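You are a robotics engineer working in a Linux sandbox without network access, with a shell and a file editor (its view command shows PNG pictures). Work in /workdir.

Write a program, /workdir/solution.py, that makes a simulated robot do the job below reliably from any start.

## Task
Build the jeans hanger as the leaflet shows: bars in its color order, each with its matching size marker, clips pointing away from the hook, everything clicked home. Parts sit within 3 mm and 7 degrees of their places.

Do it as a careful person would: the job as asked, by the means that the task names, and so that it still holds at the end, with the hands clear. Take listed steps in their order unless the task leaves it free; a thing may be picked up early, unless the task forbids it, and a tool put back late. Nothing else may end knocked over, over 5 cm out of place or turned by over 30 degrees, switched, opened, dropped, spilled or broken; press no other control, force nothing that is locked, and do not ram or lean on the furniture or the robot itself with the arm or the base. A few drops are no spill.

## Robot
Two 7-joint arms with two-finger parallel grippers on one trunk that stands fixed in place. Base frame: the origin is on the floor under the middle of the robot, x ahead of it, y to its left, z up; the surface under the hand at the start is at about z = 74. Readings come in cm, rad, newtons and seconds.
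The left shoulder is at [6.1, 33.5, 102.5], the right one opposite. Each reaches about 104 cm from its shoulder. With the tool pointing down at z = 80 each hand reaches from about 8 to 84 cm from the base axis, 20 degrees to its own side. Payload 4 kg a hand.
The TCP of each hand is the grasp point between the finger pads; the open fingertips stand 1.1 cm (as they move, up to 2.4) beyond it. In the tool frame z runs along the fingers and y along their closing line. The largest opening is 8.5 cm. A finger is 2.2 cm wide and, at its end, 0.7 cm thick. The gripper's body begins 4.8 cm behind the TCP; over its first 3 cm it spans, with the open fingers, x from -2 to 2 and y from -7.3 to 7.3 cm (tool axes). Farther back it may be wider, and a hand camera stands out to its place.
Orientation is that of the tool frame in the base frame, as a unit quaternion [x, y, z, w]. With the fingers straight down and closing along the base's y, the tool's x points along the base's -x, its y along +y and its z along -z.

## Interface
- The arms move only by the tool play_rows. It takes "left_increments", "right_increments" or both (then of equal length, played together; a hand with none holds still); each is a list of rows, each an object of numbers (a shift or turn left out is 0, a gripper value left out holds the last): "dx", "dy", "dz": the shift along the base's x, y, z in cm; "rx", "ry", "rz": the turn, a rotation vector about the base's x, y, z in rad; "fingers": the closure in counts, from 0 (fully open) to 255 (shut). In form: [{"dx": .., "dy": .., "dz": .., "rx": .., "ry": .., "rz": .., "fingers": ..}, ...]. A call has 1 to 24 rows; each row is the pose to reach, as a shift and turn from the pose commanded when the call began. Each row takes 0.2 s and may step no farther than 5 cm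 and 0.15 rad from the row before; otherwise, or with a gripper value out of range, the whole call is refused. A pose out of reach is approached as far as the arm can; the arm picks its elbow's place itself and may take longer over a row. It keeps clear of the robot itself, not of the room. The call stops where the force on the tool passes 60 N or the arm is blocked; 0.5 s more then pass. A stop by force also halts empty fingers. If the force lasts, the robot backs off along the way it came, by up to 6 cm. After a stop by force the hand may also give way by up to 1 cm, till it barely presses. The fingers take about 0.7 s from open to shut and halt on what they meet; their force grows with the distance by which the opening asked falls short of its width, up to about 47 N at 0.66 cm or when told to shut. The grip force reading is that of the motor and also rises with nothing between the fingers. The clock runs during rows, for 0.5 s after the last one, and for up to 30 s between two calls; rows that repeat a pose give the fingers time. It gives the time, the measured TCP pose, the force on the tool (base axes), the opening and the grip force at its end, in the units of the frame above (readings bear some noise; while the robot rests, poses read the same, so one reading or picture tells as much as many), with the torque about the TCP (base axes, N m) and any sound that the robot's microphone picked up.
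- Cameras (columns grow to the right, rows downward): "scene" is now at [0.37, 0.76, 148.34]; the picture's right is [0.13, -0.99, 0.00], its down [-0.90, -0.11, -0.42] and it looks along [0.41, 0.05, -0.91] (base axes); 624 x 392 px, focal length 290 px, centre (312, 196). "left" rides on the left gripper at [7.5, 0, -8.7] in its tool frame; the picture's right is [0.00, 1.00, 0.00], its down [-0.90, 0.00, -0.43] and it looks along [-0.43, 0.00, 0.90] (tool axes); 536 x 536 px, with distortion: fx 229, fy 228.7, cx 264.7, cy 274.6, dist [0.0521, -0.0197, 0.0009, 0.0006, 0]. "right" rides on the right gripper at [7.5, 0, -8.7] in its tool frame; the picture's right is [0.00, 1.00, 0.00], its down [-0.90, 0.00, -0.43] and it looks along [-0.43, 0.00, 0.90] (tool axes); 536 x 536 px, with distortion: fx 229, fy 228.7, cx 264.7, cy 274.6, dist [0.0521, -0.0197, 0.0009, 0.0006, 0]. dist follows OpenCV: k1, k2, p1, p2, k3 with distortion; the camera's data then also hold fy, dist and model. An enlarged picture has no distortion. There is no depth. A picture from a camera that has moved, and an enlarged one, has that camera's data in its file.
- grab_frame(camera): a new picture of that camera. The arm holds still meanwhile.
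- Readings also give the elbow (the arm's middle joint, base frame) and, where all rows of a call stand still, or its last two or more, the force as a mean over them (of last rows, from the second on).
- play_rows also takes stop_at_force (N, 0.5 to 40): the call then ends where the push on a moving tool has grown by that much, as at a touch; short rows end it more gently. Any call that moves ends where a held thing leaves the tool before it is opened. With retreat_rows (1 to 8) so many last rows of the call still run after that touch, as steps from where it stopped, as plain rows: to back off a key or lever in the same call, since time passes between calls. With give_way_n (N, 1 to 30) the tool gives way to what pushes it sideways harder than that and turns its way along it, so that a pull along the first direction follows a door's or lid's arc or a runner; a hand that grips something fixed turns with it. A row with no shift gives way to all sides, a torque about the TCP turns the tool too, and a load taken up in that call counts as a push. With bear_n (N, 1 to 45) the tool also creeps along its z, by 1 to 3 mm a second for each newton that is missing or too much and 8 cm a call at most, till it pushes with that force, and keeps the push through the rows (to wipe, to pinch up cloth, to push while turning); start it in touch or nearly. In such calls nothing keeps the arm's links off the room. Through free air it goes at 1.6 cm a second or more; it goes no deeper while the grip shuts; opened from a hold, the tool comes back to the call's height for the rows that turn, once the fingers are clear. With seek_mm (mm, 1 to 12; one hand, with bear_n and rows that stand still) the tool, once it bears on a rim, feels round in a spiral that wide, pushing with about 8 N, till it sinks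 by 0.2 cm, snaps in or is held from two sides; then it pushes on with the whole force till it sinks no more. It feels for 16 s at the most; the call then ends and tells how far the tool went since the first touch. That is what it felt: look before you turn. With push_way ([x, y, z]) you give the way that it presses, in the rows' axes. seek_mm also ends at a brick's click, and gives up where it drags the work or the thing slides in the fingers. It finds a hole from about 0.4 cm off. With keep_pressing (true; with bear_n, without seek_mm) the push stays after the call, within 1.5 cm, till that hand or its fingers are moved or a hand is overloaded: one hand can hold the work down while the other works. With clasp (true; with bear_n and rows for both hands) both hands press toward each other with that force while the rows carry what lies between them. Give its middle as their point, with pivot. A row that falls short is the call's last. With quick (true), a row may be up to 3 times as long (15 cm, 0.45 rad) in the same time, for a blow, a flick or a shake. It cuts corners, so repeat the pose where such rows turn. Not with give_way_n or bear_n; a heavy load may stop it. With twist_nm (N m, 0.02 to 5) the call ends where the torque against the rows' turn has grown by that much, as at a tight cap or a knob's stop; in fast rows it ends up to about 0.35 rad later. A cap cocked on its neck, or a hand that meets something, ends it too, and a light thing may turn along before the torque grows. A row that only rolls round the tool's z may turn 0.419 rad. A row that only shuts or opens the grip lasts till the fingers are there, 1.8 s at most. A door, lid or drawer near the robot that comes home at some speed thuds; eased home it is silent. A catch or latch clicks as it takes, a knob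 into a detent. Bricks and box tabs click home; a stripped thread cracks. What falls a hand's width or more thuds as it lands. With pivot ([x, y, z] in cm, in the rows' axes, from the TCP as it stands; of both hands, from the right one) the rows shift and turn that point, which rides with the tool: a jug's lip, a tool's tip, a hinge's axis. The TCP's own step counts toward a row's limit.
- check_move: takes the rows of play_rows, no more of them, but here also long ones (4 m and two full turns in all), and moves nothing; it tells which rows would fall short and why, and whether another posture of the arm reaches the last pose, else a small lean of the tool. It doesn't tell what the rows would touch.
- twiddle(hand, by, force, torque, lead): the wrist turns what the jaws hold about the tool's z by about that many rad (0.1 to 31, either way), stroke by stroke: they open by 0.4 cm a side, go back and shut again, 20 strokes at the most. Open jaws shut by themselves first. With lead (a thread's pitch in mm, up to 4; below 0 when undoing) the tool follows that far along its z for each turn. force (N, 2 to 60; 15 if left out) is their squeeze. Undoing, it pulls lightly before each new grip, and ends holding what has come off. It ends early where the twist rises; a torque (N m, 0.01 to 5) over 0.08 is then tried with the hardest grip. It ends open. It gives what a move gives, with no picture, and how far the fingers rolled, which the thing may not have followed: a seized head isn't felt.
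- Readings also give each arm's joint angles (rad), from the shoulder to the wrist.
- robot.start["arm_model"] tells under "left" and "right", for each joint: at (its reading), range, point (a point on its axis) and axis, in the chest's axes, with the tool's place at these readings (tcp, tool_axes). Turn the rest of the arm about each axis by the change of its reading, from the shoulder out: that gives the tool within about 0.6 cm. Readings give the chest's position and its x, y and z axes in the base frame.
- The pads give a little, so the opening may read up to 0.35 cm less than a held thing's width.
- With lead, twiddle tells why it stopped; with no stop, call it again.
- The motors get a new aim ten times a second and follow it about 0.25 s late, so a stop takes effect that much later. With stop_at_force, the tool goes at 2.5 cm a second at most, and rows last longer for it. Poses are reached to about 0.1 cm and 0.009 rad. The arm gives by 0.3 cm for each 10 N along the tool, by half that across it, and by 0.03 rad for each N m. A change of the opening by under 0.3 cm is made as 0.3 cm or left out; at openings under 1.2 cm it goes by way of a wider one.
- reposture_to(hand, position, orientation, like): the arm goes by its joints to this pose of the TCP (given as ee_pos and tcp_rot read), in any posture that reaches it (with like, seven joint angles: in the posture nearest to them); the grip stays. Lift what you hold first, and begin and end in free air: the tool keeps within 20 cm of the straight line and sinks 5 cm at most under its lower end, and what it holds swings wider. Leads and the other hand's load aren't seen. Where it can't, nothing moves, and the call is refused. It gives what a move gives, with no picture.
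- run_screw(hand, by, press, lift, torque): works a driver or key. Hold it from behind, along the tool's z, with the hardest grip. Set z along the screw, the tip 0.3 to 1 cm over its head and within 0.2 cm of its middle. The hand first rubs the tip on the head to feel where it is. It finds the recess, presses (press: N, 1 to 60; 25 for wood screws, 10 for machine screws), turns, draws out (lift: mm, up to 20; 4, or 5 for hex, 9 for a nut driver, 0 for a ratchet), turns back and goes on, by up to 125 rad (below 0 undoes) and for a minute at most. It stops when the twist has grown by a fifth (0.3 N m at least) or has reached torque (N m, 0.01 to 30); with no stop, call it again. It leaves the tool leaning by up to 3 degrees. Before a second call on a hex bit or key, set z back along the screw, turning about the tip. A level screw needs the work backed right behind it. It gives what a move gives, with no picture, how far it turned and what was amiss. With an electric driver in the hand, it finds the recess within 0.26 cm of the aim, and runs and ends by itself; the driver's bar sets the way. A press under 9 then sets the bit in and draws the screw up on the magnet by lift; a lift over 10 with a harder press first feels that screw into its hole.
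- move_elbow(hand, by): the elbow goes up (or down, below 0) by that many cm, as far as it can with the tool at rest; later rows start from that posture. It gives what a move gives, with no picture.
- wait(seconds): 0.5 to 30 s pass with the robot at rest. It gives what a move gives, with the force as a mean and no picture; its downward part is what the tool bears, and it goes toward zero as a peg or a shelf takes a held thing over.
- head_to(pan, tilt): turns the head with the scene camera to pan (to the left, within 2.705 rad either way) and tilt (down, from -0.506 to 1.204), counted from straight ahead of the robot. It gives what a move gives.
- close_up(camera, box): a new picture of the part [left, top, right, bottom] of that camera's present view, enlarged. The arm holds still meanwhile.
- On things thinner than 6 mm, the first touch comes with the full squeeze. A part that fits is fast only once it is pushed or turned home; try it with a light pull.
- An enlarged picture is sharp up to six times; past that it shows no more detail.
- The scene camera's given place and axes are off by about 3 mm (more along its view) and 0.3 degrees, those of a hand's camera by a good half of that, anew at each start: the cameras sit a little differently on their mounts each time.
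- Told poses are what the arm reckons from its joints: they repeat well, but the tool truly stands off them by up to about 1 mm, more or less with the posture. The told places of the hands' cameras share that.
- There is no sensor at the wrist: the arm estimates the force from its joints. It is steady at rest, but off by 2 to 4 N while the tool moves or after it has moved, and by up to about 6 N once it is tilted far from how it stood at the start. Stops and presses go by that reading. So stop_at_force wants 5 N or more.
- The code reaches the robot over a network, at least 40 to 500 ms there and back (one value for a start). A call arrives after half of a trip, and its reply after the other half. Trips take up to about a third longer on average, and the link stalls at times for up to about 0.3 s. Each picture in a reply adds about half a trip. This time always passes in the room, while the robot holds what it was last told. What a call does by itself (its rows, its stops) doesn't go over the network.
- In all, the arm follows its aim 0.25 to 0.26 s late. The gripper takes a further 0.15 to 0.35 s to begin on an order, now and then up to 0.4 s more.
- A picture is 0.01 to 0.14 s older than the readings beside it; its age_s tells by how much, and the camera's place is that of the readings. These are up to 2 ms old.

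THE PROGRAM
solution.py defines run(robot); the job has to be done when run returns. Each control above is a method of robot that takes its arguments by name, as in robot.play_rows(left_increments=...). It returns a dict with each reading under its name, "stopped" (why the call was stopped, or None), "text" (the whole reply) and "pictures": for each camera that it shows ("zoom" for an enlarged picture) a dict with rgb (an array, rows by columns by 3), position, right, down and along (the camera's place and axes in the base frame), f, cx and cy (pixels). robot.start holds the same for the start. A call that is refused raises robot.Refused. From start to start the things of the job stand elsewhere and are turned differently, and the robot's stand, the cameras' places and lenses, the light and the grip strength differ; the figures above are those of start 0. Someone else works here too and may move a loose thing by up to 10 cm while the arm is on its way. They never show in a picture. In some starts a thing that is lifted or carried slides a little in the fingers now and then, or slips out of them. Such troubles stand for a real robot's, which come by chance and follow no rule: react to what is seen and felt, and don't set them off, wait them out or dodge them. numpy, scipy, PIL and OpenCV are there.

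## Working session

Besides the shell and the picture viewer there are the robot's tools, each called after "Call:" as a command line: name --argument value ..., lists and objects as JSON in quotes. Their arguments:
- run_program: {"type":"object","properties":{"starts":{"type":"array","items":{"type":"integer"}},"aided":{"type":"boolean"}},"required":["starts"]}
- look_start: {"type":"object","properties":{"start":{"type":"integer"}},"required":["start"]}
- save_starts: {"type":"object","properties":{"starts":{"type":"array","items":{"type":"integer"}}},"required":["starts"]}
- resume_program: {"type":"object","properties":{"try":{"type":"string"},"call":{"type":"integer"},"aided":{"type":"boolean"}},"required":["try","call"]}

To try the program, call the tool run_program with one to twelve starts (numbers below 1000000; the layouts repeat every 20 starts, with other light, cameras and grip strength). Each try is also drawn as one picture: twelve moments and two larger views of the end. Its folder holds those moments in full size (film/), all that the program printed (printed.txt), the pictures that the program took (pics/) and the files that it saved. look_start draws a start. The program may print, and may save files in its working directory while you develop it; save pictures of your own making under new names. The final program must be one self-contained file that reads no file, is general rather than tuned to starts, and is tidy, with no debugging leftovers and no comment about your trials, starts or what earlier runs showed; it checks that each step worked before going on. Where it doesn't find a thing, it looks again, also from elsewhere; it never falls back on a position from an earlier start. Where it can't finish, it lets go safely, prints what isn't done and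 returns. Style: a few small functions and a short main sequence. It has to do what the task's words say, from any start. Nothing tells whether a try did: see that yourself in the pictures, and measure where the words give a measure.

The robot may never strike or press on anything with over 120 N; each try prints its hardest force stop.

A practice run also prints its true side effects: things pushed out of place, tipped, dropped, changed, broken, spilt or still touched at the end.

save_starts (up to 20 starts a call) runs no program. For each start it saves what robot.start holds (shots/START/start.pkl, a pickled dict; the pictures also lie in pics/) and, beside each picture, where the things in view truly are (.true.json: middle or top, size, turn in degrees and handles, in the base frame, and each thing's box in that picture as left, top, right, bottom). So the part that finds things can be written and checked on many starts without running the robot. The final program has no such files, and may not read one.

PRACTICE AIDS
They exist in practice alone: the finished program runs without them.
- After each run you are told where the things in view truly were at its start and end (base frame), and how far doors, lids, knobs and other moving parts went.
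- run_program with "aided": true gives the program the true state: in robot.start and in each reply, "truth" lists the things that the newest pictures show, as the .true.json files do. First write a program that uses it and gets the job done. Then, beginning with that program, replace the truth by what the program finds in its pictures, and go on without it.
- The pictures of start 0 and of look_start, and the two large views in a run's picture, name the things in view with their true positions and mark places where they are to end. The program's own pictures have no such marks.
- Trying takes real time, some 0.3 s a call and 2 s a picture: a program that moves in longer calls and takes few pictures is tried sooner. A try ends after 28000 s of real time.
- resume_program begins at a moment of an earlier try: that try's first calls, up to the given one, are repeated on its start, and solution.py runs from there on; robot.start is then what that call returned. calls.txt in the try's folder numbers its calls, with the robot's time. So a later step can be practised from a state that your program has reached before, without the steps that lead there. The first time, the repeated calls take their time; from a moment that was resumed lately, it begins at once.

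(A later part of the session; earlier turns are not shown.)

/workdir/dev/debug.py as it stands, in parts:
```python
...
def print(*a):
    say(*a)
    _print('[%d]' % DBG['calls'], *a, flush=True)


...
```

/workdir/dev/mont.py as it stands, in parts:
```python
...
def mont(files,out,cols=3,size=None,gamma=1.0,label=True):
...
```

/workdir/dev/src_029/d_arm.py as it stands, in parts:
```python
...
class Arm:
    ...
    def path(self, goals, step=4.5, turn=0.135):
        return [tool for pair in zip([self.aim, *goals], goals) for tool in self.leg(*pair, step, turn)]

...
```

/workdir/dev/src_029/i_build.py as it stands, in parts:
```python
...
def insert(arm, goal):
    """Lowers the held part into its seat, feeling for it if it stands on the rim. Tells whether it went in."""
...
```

Call:
run_program --starts '[100,101,102,103,104,105,106,107,108,109,110,114]'

```text
start 100: the program ran to its end; ended at 933 s after 661 calls; force stops 0; side effects: none; picture: runs/029_start100/film.png
truly, at the start (base frame, cm): hanger frame middle [45.1, 4.4, 75.4], turned -90.0 degrees; hanger hook middle [34.5, 26.1, 75.7], turned -90.0 degrees; pink hanger bar middle [45.1, 39.5, 75.3], turned -90.0 degrees; teal hanger bar middle [45.1, 48.5, 75.3], turned -90.0 degrees; yellow hanger bar middle [45.1, 35.0, 75.3], turned -90.0 degrees; purple hanger bar middle [45.1, 44.0, 75.3], turned -90.0 degrees; hanger clip middle [38.8, -21.4, 75.8], turned -84.0 degrees; hanger clip middle [44.7, -21.4, 75.8], turned -98.0 degrees; hanger clip middle [53.0, -18.0, 75.6], turned -13.0 degrees; hanger clip middle [63.7, -24.9, 75.3], turned 38.0 degrees; hanger clip middle [38.4, -30.4, 75.8], turned -98.0 degrees; hanger clip middle [47.6, -29.7, 75.6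], turned 92.0 degrees; hanger clip middle [51.1, -37.6, 75.0], turned 153.0 degrees; hanger clip middle [59.9, -31.7, 75.6], turned 3.0 degrees; pink size marker middle [30.2, -17.4, 75.7], turned -37.0 degrees; teal size marker middle [34.4, -37.6, 75.0], turned -18.0 degrees
truly, at the end (base frame, cm): hanger frame middle [45.1, 3.9, 75.4], turned -90.0 degrees; hanger hook middle [45.1, 23.3, 76.2], turned -90.0 degrees; pink hanger bar middle [45.2, 11.1, 76.1], turned -90.0 degrees; teal hanger bar middle [45.1, 3.6, 76.1], turned -90.0 degrees; yellow hanger bar middle [45.1, -3.9, 76.1], turned -90.0 degrees; purple hanger bar middle [45.0, -11.4, 76.1], turned -90.0 degrees; hanger clip middle [36.6, 2.0, 76.2], turned -91.0 degrees; hanger clip middle [36.5, -5.5, 76.2], turned -90.0 degrees; hanger clip middle [53.6, 9.3, 76.2], turned -91.0 degrees; hanger clip middle [53.6, 1.8, 76.2], turned -90.0 degrees; hanger clip middle [36.6, 9.5, 76.2], turned -90.0 degrees; hanger clip middle [36.5, -13.0, 76.2], turned -91.0 degrees; hanger clip middle [53.5, -5.7, 76.2], turned -91.0 degrees; hanger clip middle [53.5, -13.2, 76.2], turned -90.0 degrees; pink size marker middle [45.2, 11.1, 76.1], turned -90.0 degrees; teal size marker middle [45.1, 3.6, 76.1], turned 90.0 degrees
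The hanger is built.

start 101: the program ran to its end; ended at 1073 s after 654 calls; force stops 0; side effects: none; picture: runs/029_start101/film.png
truly, at the start (base frame, cm): hanger frame middle [50.5, 4.8, 75.4], turned -90.0 degrees; hanger hook middle [40.1, 26.6, 75.7], turned -90.0 degrees; pink hanger bar middle [50.8, 39.9, 75.3], turned -90.0 degrees; teal hanger bar middle [50.9, 48.9, 75.3], turned -90.0 degrees; yellow hanger bar middle [50.8, 35.4, 75.3], turned -90.0 degrees; purple hanger bar middle [50.8, 44.4, 75.3], turned -90.0 degrees; hanger clip middle [42.8, -19.9, 75.6], turned 102.0 degrees; hanger clip middle [49.9, -21.0, 75.8], turned -98.0 degrees; hanger clip middle [55.1, -23.0, 75.6], turned 96.0 degrees; hanger clip middle [61.6, -19.7, 75.6], turned 31.0 degrees; hanger clip middle [43.6, -29.9, 75.8], turned -98.0 degrees; hanger clip middle [49.2, -30.5, 75.6], turned 81.0 degrees; hanger clip middle [54.0, -36.9, 75.4], turned -70.0 degrees; hanger clip middle [63.0, -32.9, 75.6], turned 109.0 degrees; pink size marker middle [32.6, -21.6, 75.4], turned 115.0 degrees; teal size marker middle [44.3, -36.4, 75.4], turned -121.0 degrees
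truly, at the end (base frame, cm): hanger frame middle [50.7, 4.1, 75.4], turned -91.0 degrees; hanger hook middle [51.1, 23.4, 76.2], turned -91.0 degrees; pink hanger bar middle [50.9, 11.2, 76.1], turned -91.0 degrees; teal hanger bar middle [50.7, 3.7, 76.1], turned -91.0 degrees; yellow hanger bar middle [50.5, -3.8, 76.1], turned -91.0 degrees; purple hanger bar middle [50.4, -11.3, 76.1], turned -91.0 degrees; hanger clip middle [41.8, -12.8, 76.2], turned -91.0 degrees; hanger clip middle [42.4, 9.7, 76.2], turned -91.0 degrees; hanger clip middle [59.4, 9.3, 76.2], turned -91.0 degrees; hanger clip middle [59.2, 1.8, 76.2], turned -91.0 degrees; hanger clip middle [42.2, 2.2, 76.2], turned -92.0 degrees; hanger clip middle [42.0, -5.3, 76.2], turned -91.0 degrees; hanger clip middle [59.0, -5.7, 76.2], turned -92.0 degrees; hanger clip middle [58.8, -13.2, 76.2], turned -91.0 degrees; pink size marker middle [50.9, 11.2, 76.1], turned 89.0 degrees; teal size marker middle [50.7, 3.7, 76.1], turned -92.0 degrees
The hanger is built.

start 102: the program ran to its end; ended at 1066 s after 658 calls; force stops 0; side effects: none; picture: runs/029_start102/film.png
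truly, at the start (base frame, cm): hanger frame middle [55.1, -0.6, 75.4], turned -90.0 degrees; hanger hook middle [44.5, 21.1, 75.7], turned -90.0 degrees; pink hanger bar middle [55.1, 34.5, 75.3], turned -90.0 degrees; teal hanger bar middle [61.0, 42.7, 75.3], turned 86.0 degrees; yellow hanger bar middle [55.1, 30.0, 75.3], turned -90.0 degrees; purple hanger bar middle [55.1, 39.0, 75.3], turned -90.0 degrees; hanger clip middle [47.9, -21.3, 75.6], turned 0.0 degrees; hanger clip middle [54.7, -26.4, 75.8], turned -98.0 degrees; hanger clip middle [61.3, -26.4, 75.8], turned -87.0 degrees; hanger clip middle [76.3, -28.5, 75.0], turned 123.0 degrees; hanger clip middle [50.1, -36.1, 75.6], turned 111.0 degrees; hanger clip middle [55.6, -37.1, 75.6], turned -75.0 degrees; hanger clip middle [61.4, -35.4, 75.8], turned -84.0 degrees; hanger clip middle [72.9, -35.3, 75.4], turned -29.0 degrees; pink size marker middle [42.1, -28.8, 75.7], turned -90.0 degrees; teal size marker middle [43.8, -38.1, 75.7], turned -18.0 degrees
truly, at the end (base frame, cm): hanger frame middle [55.2, -1.0, 75.4], turned -90.0 degrees; hanger hook middle [55.0, 18.4, 76.2], turned -89.0 degrees; pink hanger bar middle [55.2, 6.2, 76.1], turned -90.0 degrees; teal hanger bar middle [55.2, -1.3, 76.1], turned 90.0 degrees; yellow hanger bar middle [55.3, -8.8, 76.1], turned -90.0 degrees; purple hanger bar middle [55.3, -16.3, 76.1], turned -90.0 degrees; hanger clip middle [46.8, -18.1, 76.2], turned -90.0 degrees; hanger clip middle [46.8, -10.6, 76.2], turned -89.0 degrees; hanger clip middle [46.7, 4.4, 76.2], turned -90.0 degrees; hanger clip middle [63.8, -10.5, 76.2], turned -90.0 degrees; hanger clip middle [63.7, 4.5, 76.2], turned -90.0 degrees; hanger clip middle [63.7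, -3.0, 76.2], turned -90.0 degrees; hanger clip middle [46.7, -3.1, 76.2], turned -90.0 degrees; hanger clip middle [63.8, -18.0, 76.2], turned -90.0 degrees; pink size marker middle [55.2, 6.2, 76.1], turned -90.0 degrees; teal size marker middle [55.2, -1.3, 76.1], turned -90.0 degrees
The hanger is built.

start 103: the program ran to its end; ended at 1354 s after 772 calls; force stops 0; side effects: none; picture: runs/029_start103/film.png
truly, at the start (base frame, cm): hanger frame middle [40.2, 9.2, 75.4], turned -91.0 degrees; hanger hook middle [29.9, 31.0, 75.7], turned -91.0 degrees; pink hanger bar middle [40.7, 44.3, 75.3], turned -91.0 degrees; teal hanger bar middle [40.8, 53.3, 75.3], turned -91.0 degrees; yellow hanger bar middle [40.6, 39.8, 75.3], turned -91.0 degrees; purple hanger bar middle [40.7, 48.8, 75.3], turned -91.0 degrees; hanger clip middle [32.2, -15.1, 75.6], turned -19.0 degrees; hanger clip middle [39.5, -16.5, 75.8], turned -99.0 degrees; hanger clip middle [45.5, -12.3, 75.6], turned 173.0 degrees; hanger clip middle [54.0, -19.8, 75.6], turned 166.0 degrees; hanger clip middle [28.3, -25.8, 75.6], turned -158.0 degrees; hanger clip middle [22.1, -26.5, 75.3], turned 93.0 degrees; hanger clip middle [46.4, -32.0, 75.5], turned 33.0 degrees; hanger clip middle [53.4, -28.0, 75.6], turned -63.0 degrees; pink size marker middle [26.1, -15.1, 75.7], turned -178.0 degrees; teal size marker middle [41.5, -24.0, 75.7], turned 151.0 degrees
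truly, at the end (base frame, cm): hanger frame middle [40.0, 9.4, 75.4], turned -92.0 degrees; hanger hook middle [40.5, 28.7, 76.2], turned -92.0 degrees; pink hanger bar middle [40.2, 16.6, 76.1], turned -92.0 degrees; teal hanger bar middle [40.0, 9.1, 76.1], turned -92.0 degrees; yellow hanger bar middle [39.8, 1.6, 76.1], turned -92.0 degrees; purple hanger bar middle [39.6, -5.9, 76.1], turned -92.0 degrees; hanger clip middle [48.5, 7.1, 76.2], turned -92.0 degrees; hanger clip middle [31.7, 15.1, 76.2], turned -92.0 degrees; hanger clip middle [31.3, 0.1, 76.2], turned -92.0 degrees; hanger clip middle [31.5, 7.6, 76.2], turned -91.0 degrees; hanger clip middle [48.7, 14.6, 76.2], turned -92.0 degrees; hanger clip middle [31.1, -7.4, 76.2], turned -92.0 degrees; hanger clip middle [48.0, -7.9, 76.2], turned -93.0 degrees; hanger clip middle [48.2, -0.4, 76.2], turned -92.0 degrees; pink size marker middle [40.2, 16.6, 76.1], turned -92.0 degrees; teal size marker middle [40.0, 9.1, 76.1], turned 88.0 degrees
Looking again: the yellow bar isn't where it was.
Looking again: the black clip isn't where it was.
The hanger is built.

start 104: the program ran to its end; ended at 1210 s after 666 calls; force stops 0; side effects: none; picture: runs/029_start104/film.png
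truly, at the start (base frame, cm): hanger frame middle [40.1, -0.6, 75.4], turned -90.0 degrees; hanger hook middle [29.5, 21.1, 75.7], turned -90.0 degrees; pink hanger bar middle [40.1, 34.5, 75.3], turned -90.0 degrees; teal hanger bar middle [44.7, 43.4, 75.3], turned -96.0 degrees; yellow hanger bar middle [34.6, 29.8, 75.3], turned 89.0 degrees; purple hanger bar middle [51.2, 38.6, 75.3], turned -91.0 degrees; hanger clip middle [33.4, -24.9, 75.6], turned -50.0 degrees; hanger clip middle [39.7, -26.4, 75.8], turned -98.0 degrees; hanger clip middle [46.3, -26.4, 75.8], turned -87.0 degrees; hanger clip middle [58.0, -26.0, 75.4], turned -120.0 degrees; hanger clip middle [32.4, -38.7, 75.6], turned -129.0 degrees; hanger clip middle [40.0, -35.4, 75.8], turned -87.0 degrees; hanger clip middle [45.9, -33.6, 75.6], turned -24.0 degrees; hanger clip middle [53.6, -35.7, 75.6], turned 154.0 degrees; pink size marker middle [25.9, -28.1, 75.7], turned 101.0 degrees; teal size marker middle [49.8, -42.0, 75.4], turned -114.0 degrees
truly, at the end (base frame, cm): hanger frame middle [39.9, -1.0, 75.4], turned -91.0 degrees; hanger hook middle [40.1, 18.3, 76.2], turned -91.0 degrees; pink hanger bar middle [40.1, 6.2, 76.1], turned -91.0 degrees; teal hanger bar middle [39.9, -1.3, 76.1], turned -91.0 degrees; yellow hanger bar middle [39.8, -8.8, 76.1], turned 89.0 degrees; purple hanger bar middle [39.6, -16.3, 76.1], turned -91.0 degrees; hanger clip middle [31.1, -17.9, 76.2], turned -91.0 degrees; hanger clip middle [31.4, -2.9, 76.2], turned -91.0 degrees; hanger clip middle [31.2, -10.4, 76.2], turned -91.0 degrees; hanger clip middle [48.5, 4.3, 76.2], turned -91.0 degrees; hanger clip middle [48.1, -18.2, 76.2], turned -91.0 degrees; hanger clip middle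 [31.5, 4.6, 76.2], turned -91.0 degrees; hanger clip middle [48.2, -10.7, 76.2], turned -91.0 degrees; hanger clip middle [48.4, -3.2, 76.2], turned -91.0 degrees; pink size marker middle [40.1, 6.2, 76.1], turned 89.0 degrees; teal size marker middle [39.9, -1.3, 76.1], turned -91.0 degrees
Looking again: the fingers met something beside the yellow marker.
The hanger is built.

start 105: the program ran to its end; ended at 1301 s after 725 calls; force stops 0; side effects: none; picture: runs/029_start105/film.png
truly, at the start (base frame, cm): hanger frame middle [45.5, 4.5, 75.4], turned -90.0 degrees; hanger hook middle [35.1, 26.3, 75.7], turned -90.0 degrees; pink hanger bar middle [45.8, 39.6, 75.3], turned -90.0 degrees; teal hanger bar middle [45.9, 48.6, 75.3], turned -90.0 degrees; yellow hanger bar middle [45.8, 35.1, 75.3], turned -90.0 degrees; purple hanger bar middle [45.8, 44.1, 75.3], turned -90.0 degrees; hanger clip middle [38.9, -19.5, 75.6], turned 25.0 degrees; hanger clip middle [47.0, -25.4, 75.6], turned -101.0 degrees; hanger clip middle [46.6, -18.7, 75.6], turned 14.0 degrees; hanger clip middle [58.9, -21.8, 75.6], turned 77.0 degrees; hanger clip middle [38.5, -30.2, 75.8], turned -98.0 degrees; hanger clip middle [45.3, -32.7, 75.6], turned -101.0 degrees; hanger clip middle [63.1, -31.7, 75.4], turned -74.0 degrees; hanger clip middle [57.4, -30.3, 75.8], turned -98.0 degrees; pink size marker middle [26.7, -22.5, 75.1], turned -9.0 degrees; teal size marker middle [27.7, -29.5, 75.4], turned 11.0 degrees
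truly, at the end (base frame, cm): hanger frame middle [45.6, 3.9, 75.4], turned -91.0 degrees; hanger hook middle [45.8, 23.2, 76.2], turned -91.0 degrees; pink hanger bar middle [45.7, 11.0, 76.1], turned -91.0 degrees; teal hanger bar middle [45.6, 3.5, 76.1], turned -91.0 degrees; yellow hanger bar middle [45.5, -4.0, 76.1], turned -91.0 degrees; purple hanger bar middle [45.4, -11.5, 76.1], turned -91.0 degrees; hanger clip middle [54.2, 9.2, 76.2], turned -91.0 degrees; hanger clip middle [53.9, -5.8, 76.2], turned -91.0 degrees; hanger clip middle [36.8, -13.1, 76.2], turned -91.0 degrees; hanger clip middle [37.0, -5.6, 76.2], turned -91.0 degrees; hanger clip middle [37.2, 9.4, 76.2], turned -91.0 degrees; hanger clip middle [54.1, 1.7, 76.2], turned -91.0 degrees; hanger clip middle [53.8, -13.3, 76.2], turned -91.0 degrees; hanger clip middle [37.1, 1.9, 76.2], turned -91.0 degrees; pink size marker middle [45.7, 11.0, 76.1], turned 89.0 degrees; teal size marker middle [45.6, 3.5, 76.1], turned 90.0 degrees
Looking again: the black clip slipped out of the fingers.
Looking again: the purple marker slipped out of the fingers.
The hanger is built.

start 106: the program ran to its end; ended at 927 s after 646 calls; force stops 0; side effects: none; picture: runs/029_start106/film.png
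truly, at the start (base frame, cm): hanger frame middle [50.1, 4.4, 75.4], turned -90.0 degrees; hanger hook middle [39.5, 26.1, 75.7], turned -90.0 degrees; pink hanger bar middle [50.1, 39.5, 75.3], turned -90.0 degrees; teal hanger bar middle [50.1, 48.5, 75.3], turned -90.0 degrees; yellow hanger bar middle [50.1, 35.0, 75.3], turned -90.0 degrees; purple hanger bar middle [50.1, 44.0, 75.3], turned -90.0 degrees; hanger clip middle [33.2, -25.8, 75.5], turned -179.0 degrees; hanger clip middle [49.7, -21.4, 75.8], turned -98.0 degrees; hanger clip middle [56.3, -21.4, 75.8], turned -87.0 degrees; hanger clip middle [65.6, -18.9, 75.6], turned -75.0 degrees; hanger clip middle [43.4, -30.4, 75.8], turned -98.0 degrees; hanger clip middle [50.0, -30.4, 75.8], turned -87.0 degrees; hanger clip middle [60.4, -37.1, 75.4], turned 20.0 degrees; hanger clip middle [62.3, -30.4, 75.8], turned -98.0 degrees; pink size marker middle [39.6, -23.4, 75.7], turned -5.0 degrees; teal size marker middle [35.5, -42.1, 75.1], turned -84.0 degrees
truly, at the end (base frame, cm): hanger frame middle [50.0, 4.2, 75.4], turned -90.0 degrees; hanger hook middle [49.8, 23.5, 76.2], turned -90.0 degrees; pink hanger bar middle [50.0, 11.3, 76.1], turned -90.0 degrees; teal hanger bar middle [50.0, 3.8, 76.1], turned -90.0 degrees; yellow hanger bar middle [50.0, -3.7, 76.1], turned -90.0 degrees; purple hanger bar middle [50.0, -11.2, 76.1], turned -90.0 degrees; hanger clip middle [58.5, 2.2, 76.2], turned -90.0 degrees; hanger clip middle [41.5, -12.9, 76.2], turned -90.0 degrees; hanger clip middle [41.5, 2.1, 76.2], turned -90.0 degrees; hanger clip middle [58.5, -5.3, 76.2], turned -90.0 degrees; hanger clip middle [41.5, -5.4, 76.2], turned -90.0 degrees; hanger clip middle [41.5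, 9.6, 76.2], turned -90.0 degrees; hanger clip middle [58.5, -12.8, 76.2], turned -90.0 degrees; hanger clip middle [58.5, 9.7, 76.2], turned -90.0 degrees; pink size marker middle [50.0, 11.3, 76.1], turned -90.0 degrees; teal size marker middle [50.0, 3.8, 76.1], turned -90.0 degrees
Looking again: the fingers met something beside the pink bar.
Looking again: the black clip isn't where it was.
The hanger is built.

start 107: the program ran to its end; ended at 1104 s after 684 calls; force stops 0; side effects: none; picture: runs/029_start107/film.png
truly, at the start (base frame, cm): hanger frame middle [50.1, -0.6, 75.4], turned -90.0 degrees; hanger hook middle [39.5, 21.1, 75.7], turned -90.0 degrees; pink hanger bar middle [50.1, 34.5, 75.3], turned -90.0 degrees; teal hanger bar middle [50.1, 43.5, 75.3], turned -90.0 degrees; yellow hanger bar middle [50.1, 30.0, 75.3], turned -90.0 degrees; purple hanger bar middle [50.1, 39.0, 75.3], turned -90.0 degrees; hanger clip middle [34.6, -26.2, 75.6], turned -137.0 degrees; hanger clip middle [50.8, -24.5, 75.6], turned 71.0 degrees; hanger clip middle [56.3, -26.4, 75.8], turned -87.0 degrees; hanger clip middle [63.7, -29.4, 75.6], turned 88.0 degrees; hanger clip middle [43.4, -35.4, 75.8], turned -98.0 degrees; hanger clip middle [52.9, -34.4, 75.6], turned -90.0 degrees; hanger clip middle [58.2, -34.1, 75.6], turned -89.0 degrees; hanger clip middle [64.7, -39.1, 75.6], turned -74.0 degrees; pink size marker middle [32.3, -8.1, 75.4], turned 34.0 degrees; teal size marker middle [40.7, -40.9, 75.7], turned -179.0 degrees
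truly, at the end (base frame, cm): hanger frame middle [50.1, -0.8, 75.4], turned -90.0 degrees; hanger hook middle [49.9, 18.6, 76.2], turned -90.0 degrees; pink hanger bar middle [50.1, 6.4, 76.1], turned -90.0 degrees; teal hanger bar middle [50.1, -1.1, 76.1], turned -90.0 degrees; yellow hanger bar middle [50.1, -8.6, 76.1], turned -90.0 degrees; purple hanger bar middle [50.1, -16.1, 76.1], turned -90.0 degrees; hanger clip middle [41.6, -17.8, 76.2], turned -90.0 degrees; hanger clip middle [58.6, 4.7, 76.2], turned -90.0 degrees; hanger clip middle [41.6, -2.8, 76.2], turned -90.0 degrees; hanger clip middle [41.6, -10.3, 76.2], turned -90.0 degrees; hanger clip middle [41.6, 4.7, 76.2], turned -90.0 degrees; hanger clip middle [58.6, -10.3, 76.2], turned -90.0 degrees; hanger clip middle [58.6, -2.8, 76.2], turned -90.0 degrees; hanger clip middle [58.6, -17.8, 76.2], turned -90.0 degrees; pink size marker middle [50.1, 6.4, 76.1], turned 90.0 degrees; teal size marker middle [50.1, -1.1, 76.1], turned -91.0 degrees
Looking again: the black clip isn't where it was.
The hanger is built.

start 108: the program ran to its end; ended at 1497 s after 785 calls; force stops 0; side effects: none; picture: runs/029_start108/film.png
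truly, at the start (base frame, cm): hanger frame middle [50.1, 14.4, 75.4], turned -90.0 degrees; hanger hook middle [39.4, 36.1, 75.7], turned -90.0 degrees; pink hanger bar middle [50.1, 49.5, 75.3], turned -90.0 degrees; teal hanger bar middle [50.1, 58.5, 75.3], turned -90.0 degrees; yellow hanger bar middle [50.1, 45.0, 75.3], turned -90.0 degrees; purple hanger bar middle [50.1, 54.0, 75.3], turned -90.0 degrees; hanger clip middle [72.8, -12.6, 75.0], turned 121.0 degrees; hanger clip middle [49.7, -11.4, 75.8], turned -98.0 degrees; hanger clip middle [56.3, -11.4, 75.8], turned -87.0 degrees; hanger clip middle [62.7, -11.4, 75.8], turned -84.0 degrees; hanger clip middle [45.2, -22.4, 75.6], turned -65.0 degrees; hanger clip middle [50.0, -20.4, 75.8], turned -87.0 degrees; hanger clip middle [56.4, -20.4, 75.8], turned -84.0 degrees; hanger clip middle [68.0, -22.1, 75.4], turned -18.0 degrees; pink size marker middle [41.8, -8.5, 75.7], turned -77.0 degrees; teal size marker middle [39.0, -24.3, 75.7], turned -110.0 degrees
truly, at the end (base frame, cm): hanger frame middle [50.2, 14.2, 75.4], turned -90.0 degrees; hanger hook middle [50.0, 33.5, 76.2], turned -90.0 degrees; pink hanger bar middle [50.2, 21.3, 76.1], turned -90.0 degrees; teal hanger bar middle [50.2, 13.8, 76.1], turned -90.0 degrees; yellow hanger bar middle [50.2, 6.3, 76.1], turned -90.0 degrees; purple hanger bar middle [50.2, -1.2, 76.1], turned -90.0 degrees; hanger clip middle [58.7, 4.6, 76.2], turned -90.0 degrees; hanger clip middle [58.7, 19.6, 76.2], turned -90.0 degrees; hanger clip middle [41.7, 4.6, 76.2], turned -90.0 degrees; hanger clip middle [41.7, -2.9, 76.2], turned -90.0 degrees; hanger clip middle [58.7, 12.1, 76.2], turned -90.0 degrees; hanger clip middle [41.7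, 12.1, 76.2], turned -90.0 degrees; hanger clip middle [41.7, 19.6, 76.2], turned -90.0 degrees; hanger clip middle [58.7, -2.9, 76.2], turned -90.0 degrees; pink size marker middle [50.2, 21.3, 76.1], turned -90.0 degrees; teal size marker middle [50.2, 13.8, 76.1], turned -90.0 degrees
Looking again: the pink bar slipped out of the fingers.
Looking again: the black clip isn't where it was.
Looking again: the black clip slipped out of the fingers.
Looking again: the purple marker slipped out of the fingers.
The hanger is built.

start 109: the program ran to its end; ended at 983 s after 648 calls; force stops 0; side effects: none; picture: runs/029_start109/film.png
truly, at the start (base frame, cm): hanger frame middle [45.1, -0.6, 75.4], turned -90.0 degrees; hanger hook middle [34.5, 24.1, 75.7], turned -4.0 degrees; pink hanger bar middle [45.1, 34.5, 75.3], turned -90.0 degrees; teal hanger bar middle [45.1, 43.5, 75.3], turned -90.0 degrees; yellow hanger bar middle [45.1, 30.0, 75.3], turned -90.0 degrees; purple hanger bar middle [45.1, 39.0, 75.3], turned -90.0 degrees; hanger clip middle [38.1, -32.8, 75.6], turned -15.0 degrees; hanger clip middle [44.7, -26.4, 75.8], turned -98.0 degrees; hanger clip middle [51.3, -26.4, 75.8], turned -87.0 degrees; hanger clip middle [58.7, -21.8, 75.6], turned 13.0 degrees; hanger clip middle [58.8, -33.1, 75.6], turned 22.0 degrees; hanger clip middle [38.8, -38.2, 75.6], turned 163.0 degrees; hanger clip middle [51.4, -35.4, 75.8], turned -84.0 degrees; hanger clip middle [57.2, -39.7, 75.6], turned 25.0 degrees; pink size marker middle [39.4, -23.8, 75.7], turned -133.0 degrees; teal size marker middle [45.9, -35.3, 75.7], turned -146.0 degrees
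truly, at the end (base frame, cm): hanger frame middle [45.2, -0.8, 75.4], turned -90.0 degrees; hanger hook middle [45.2, 18.6, 76.2], turned -90.0 degrees; pink hanger bar middle [45.3, 6.4, 76.1], turned -90.0 degrees; teal hanger bar middle [45.2, -1.1, 76.1], turned -90.0 degrees; yellow hanger bar middle [45.2, -8.6, 76.1], turned -90.0 degrees; purple hanger bar middle [45.1, -16.1, 76.1], turned -90.0 degrees; hanger clip middle [53.7, -2.9, 76.2], turned -91.0 degrees; hanger clip middle [36.7, -10.3, 76.2], turned -90.0 degrees; hanger clip middle [36.7, 4.7, 76.2], turned -91.0 degrees; hanger clip middle [53.7, 4.6, 76.2], turned -91.0 degrees; hanger clip middle [53.6, -10.3, 76.2], turned -91.0 degrees; hanger clip middle [36.6, -17.8, 76.2], turned -91.0 degrees; hanger clip middle [36.7, -2.8, 76.2], turned -91.0 degrees; hanger clip middle [53.6, -17.9, 76.2], turned -90.0 degrees; pink size marker middle [45.3, 6.4, 76.1], turned -90.0 degrees; teal size marker middle [45.2, -1.1, 76.1], turned -90.0 degrees
The hanger is built.

start 110: the program ran to its end; ended at 999 s after 651 calls; force stops 0; side effects: none; picture: runs/029_start110/film.png
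truly, at the start (base frame, cm): hanger frame middle [50.1, 9.4, 75.4], turned -90.0 degrees; hanger hook middle [39.4, 31.1, 75.7], turned -90.0 degrees; pink hanger bar middle [50.1, 44.5, 75.3], turned -90.0 degrees; teal hanger bar middle [50.1, 53.5, 75.3], turned -90.0 degrees; yellow hanger bar middle [50.1, 40.0, 75.3], turned -90.0 degrees; purple hanger bar middle [50.1, 49.0, 75.3], turned -90.0 degrees; hanger clip middle [68.7, -13.4, 75.3], turned 54.0 degrees; hanger clip middle [50.4, -18.0, 75.6], turned -10.0 degrees; hanger clip middle [56.3, -16.4, 75.8], turned -87.0 degrees; hanger clip middle [60.7, -15.6, 75.6], turned -78.0 degrees; hanger clip middle [44.3, -25.3, 75.6], turned 88.0 degrees; hanger clip middle [50.0, -25.4, 75.8], turned -87.0 degrees; hanger clip middle [56.4, -25.4, 75.8], turned -84.0 degrees; hanger clip middle [63.3, -30.2, 75.6], turned -47.0 degrees; pink size marker middle [42.5, -18.5, 75.7], turned 69.0 degrees; teal size marker middle [34.1, -28.7, 75.7], turned -42.0 degrees
truly, at the end (base frame, cm): hanger frame middle [50.1, 9.0, 75.4], turned -90.0 degrees; hanger hook middle [49.9, 28.3, 76.2], turned -90.0 degrees; pink hanger bar middle [50.1, 16.1, 76.1], turned -90.0 degrees; teal hanger bar middle [50.1, 8.6, 76.1], turned -90.0 degrees; yellow hanger bar middle [50.1, 1.1, 76.1], turned -90.0 degrees; purple hanger bar middle [50.1, -6.4, 76.1], turned -90.0 degrees; hanger clip middle [58.6, -8.1, 76.2], turned -90.0 degrees; hanger clip middle [58.6, 14.4, 76.2], turned -90.0 degrees; hanger clip middle [41.6, -0.6, 76.2], turned -90.0 degrees; hanger clip middle [58.6, 6.9, 76.2], turned -90.0 degrees; hanger clip middle [41.6, -8.1, 76.2], turned -90.0 degrees; hanger clip middle [41.6, 6.9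, 76.2], turned -90.0 degrees; hanger clip middle [41.6, 14.4, 76.2], turned -90.0 degrees; hanger clip middle [58.6, -0.6, 76.2], turned -90.0 degrees; pink size marker middle [50.1, 16.1, 76.1], turned 90.0 degrees; teal size marker middle [50.1, 8.6, 76.1], turned -90.0 degrees
The hanger is built.

start 114: the program ran to its end; ended at 1168 s after 732 calls; force stops 0; side effects: none; picture: runs/029_start114/film.png
truly, at the start (base frame, cm): hanger frame middle [40.1, 4.4, 75.4], turned -90.0 degrees; hanger hook middle [29.5, 26.1, 75.7], turned -90.0 degrees; pink hanger bar middle [37.3, 38.1, 75.3], turned 90.0 degrees; teal hanger bar middle [40.1, 48.5, 75.3], turned -90.0 degrees; yellow hanger bar middle [40.1, 35.0, 75.3], turned -90.0 degrees; purple hanger bar middle [40.1, 44.0, 75.3], turned -90.0 degrees; hanger clip middle [63.6, -20.7, 75.0], turned 43.0 degrees; hanger clip middle [36.9, -18.2, 75.6], turned -99.0 degrees; hanger clip middle [46.4, -24.1, 75.6], turned -147.0 degrees; hanger clip middle [54.4, -20.1, 75.6], turned -111.0 degrees; hanger clip middle [34.2, -28.2, 75.6], turned -146.0 degrees; hanger clip middle [42.2, -29.7, 75.6], turned 11.0 degrees; hanger clip middle [44.5, -35.7, 75.6], turned -1.0 degrees; hanger clip middle [56.2, -29.9, 75.6], turned -130.0 degrees; pink size marker middle [27.2, -16.7, 75.7], turned -76.0 degrees; teal size marker middle [35.8, -36.6, 75.4], turned 135.0 degrees
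truly, at the end (base frame, cm): hanger frame middle [40.0, 4.2, 75.4], turned -90.0 degrees; hanger hook middle [40.0, 23.6, 76.2], turned -90.0 degrees; pink hanger bar middle [40.1, 11.4, 76.1], turned 90.0 degrees; teal hanger bar middle [40.0, 3.9, 76.1], turned -90.0 degrees; yellow hanger bar middle [40.0, -3.6, 76.1], turned -90.0 degrees; purple hanger bar middle [39.9, -11.1, 76.1], turned -90.0 degrees; hanger clip middle [31.4, -12.8, 76.2], turned -91.0 degrees; hanger clip middle [48.4, -5.4, 76.2], turned -91.0 degrees; hanger clip middle [31.4, -5.3, 76.2], turned -91.0 degrees; hanger clip middle [48.5, 9.6, 76.2], turned -91.0 degrees; hanger clip middle [48.4, -12.9, 76.2], turned -90.0 degrees; hanger clip middle [31.5, 2.2, 76.2], turned -90.0 degrees; hanger clip middle [31.5, 9.7, 76.2], turned -90.0 degrees; hanger clip middle [48.5, 2.1, 76.2], turned -91.0 degrees; pink size marker middle [40.1, 11.4, 76.1], turned -90.0 degrees; teal size marker middle [40.0, 3.9, 76.1], turned 90.0 degrees
The hanger is built.
```

```bash
cd /workdir && ls runs | tail -14 && ls runs/029_start100 runs/029_start100/film && cat dev/mont.py && python3 -c "
from PIL import Image
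import glob
for f in sorted(glob.glob('runs/029_start100/film/*'))+['runs/029_start100/film.png']:
    try: print(f, Image.open(f).size)
    except Exception as e: print(f,'-')
"; cmp solution.py dev/solution_029.py && echo same
```

```text
028_start51
028_start54
029_start100
029_start101
029_start102
029_start103
029_start104
029_start105
029_start106
029_start107
029_start108
029_start109
029_start110
029_start114
runs/029_start100:
calls.txt
film
film.png
pics
printed.txt
solution.py

runs/029_start100/film:
00_0s.png
01_37s.png
02_78s.png
03_120s.png
04_168s.png
05_236s.png
06_294s.png
07_410s.png
08_564s.png
09_702s.png
10_826s.png
11_933s.png
import cv2,numpy as np,sys,glob
def mont(files,out,cols=3,size=None,gamma=1.0,label=True):
    ims=[]
    for f in files:
        im=cv2.imread(f) if isinstance(f,str) else f
        if size: im=cv2.resize(im,(size,int(size*im.shape[0]/im.shape[1])),interpolation=cv2.INTER_AREA)
        if gamma!=1: im=(255*(im/255.)**gamma).astype(np.uint8)
        im=im.copy()
        if label and isinstance(f,str): cv2.putText(im,f.split('/')[-1][:-4],(4,16),0,0.5,(0,255,255),1)
        ims.append(im)
    h=max(i.shape[0] for i in ims); w=max(i.shape[1] for i in ims)
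    rows=(len(ims)+cols-1)//cols
    M=np.zeros((rows*h,cols*w,3),np.uint8)
    for k,im in enumerate(ims):
        M[k//cols*h:k//cols*h+im.shape[0],k%cols*w:k%cols*w+im.shape[1]]=im
    cv2.imwrite(out,M)
if __name__=='__main__':
    import argparse
    a=argparse.ArgumentParser(); a.add_argument('out'); a.add_argument('files',nargs='+'); a.add_argument('-c',type=int,default=3); a.add_argument('-s',type=int); a.add_argument('-g',type=float,default=1.0)
    a=a.parse_args(); mont(a.files,a.out,a.c,a.s,a.g)
runs/029_start100/film/00_0s.png (640, 400)
runs/029_start100/film/01_37s.png (640, 400)
runs/029_start100/film/02_78s.png (640, 400)
runs/029_start100/film/03_120s.png (640, 400)
runs/029_start100/film/04_168s.png (640, 400)
runs/029_start100/film/05_236s.png (640, 400)
runs/029_start100/film/06_294s.png (640, 400)
runs/029_start100/film/07_410s.png (640, 400)
runs/029_start100/film/08_564s.png (640, 400)
runs/029_start100/film/09_702s.png (640, 400)
runs/029_start100/film/10_826s.png (640, 400)
runs/029_start100/film/11_933s.png (640, 400)
runs/029_start100/film.png (1280, 1000)
same
```

View /workdir/runs/029_start108/film.png

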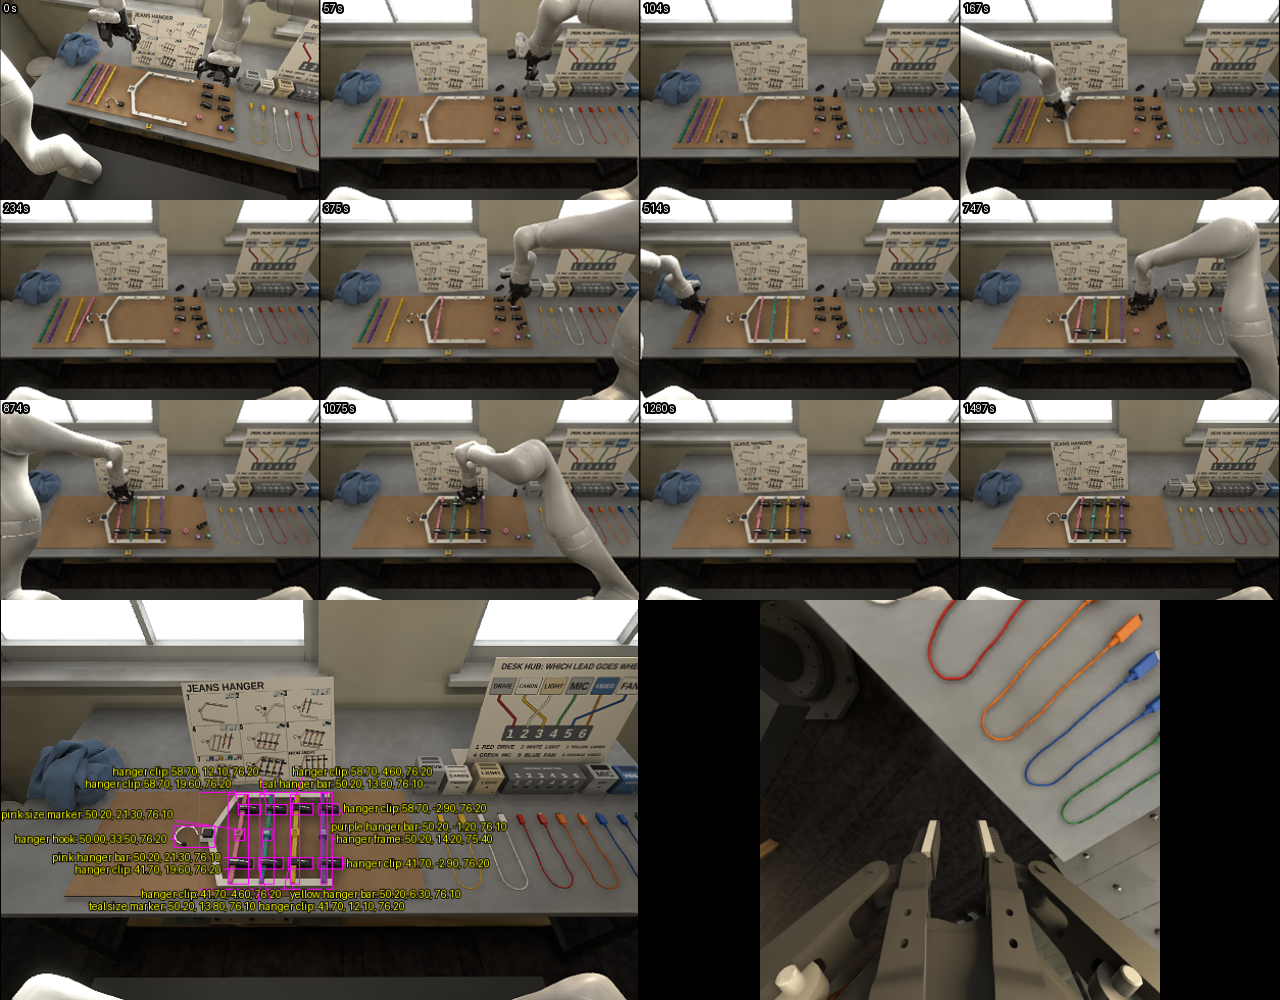

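```bash
cd /workdir && cat > dev/ends.py <<'EOF'
import sys,glob,cv2,numpy as np
sys.path.insert(0,'/workdir/dev')
from mont import mont
ims=[]
for d in sorted(glob.glob(f'runs/{sys.argv[1]}_start*')):
    im=cv2.imread(sorted(glob.glob(d+'/film/*.png'))[-1])
    f=im.astype(np.float32)+8
    teal=(np.log(f[...,2]/f[...,1])<-0.4)&(np.abs(np.log(f[...,0]/f[...,1])+0.07)<0.2)&(f[...,1]>40)
    teal[:170]=0; teal[:,430:]=0; teal[:,:200]=0
    ys,xs=np.nonzero(teal); cx,cy=int(np.median(xs)),int(np.median(ys))
    c=im[max(cy-70,0):cy+70,cx-110:cx+100]
    c=cv2.resize(c,None,fx=2.5,fy=2.5,interpolation=cv2.INTER_CUBIC)
    c=(255*(c/255.)**0.75).astype(np.uint8)
    cv2.putText(c,d.split('start')[-1],(4,20),0,0.7,(0,255,255),2)
    ims.append(c)
mont(ims,'/tmp/m.png',3,label=False)
EOF
rm -f /tmp/m.png; python3 dev/ends.py 029; for d in runs/029_*; do echo $d $(grep -c . $d/calls.txt) $(grep -ci snap $d/calls.txt) $(grep -ci thud $d/calls.txt); done; tail -5 runs/029_start108/calls.txt; ls runs/029_start108/pics | tail -5
```

```text
runs/029_start100 661 0 0
runs/029_start101 654 0 0
runs/029_start102 658 0 0
runs/029_start103 772 0 0
runs/029_start104 666 0 0
runs/029_start105 725 0 0
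runs/029_start106 646 0 0
runs/029_start107 684 0 0
runs/029_start108 785 0 0
runs/029_start109 648 0 0
runs/029_start110 651 0 0
runs/029_start114 732 0 0
781 1482.5 s play_rows
782 1484.4 s play_rows
783 1486.3 s play_rows
784 1489.4 s play_rows
785 1496.5 s reposture_to
821_zoom.png
830_zoom.json
830_zoom.png
831_zoom.json
831_zoom.png
```

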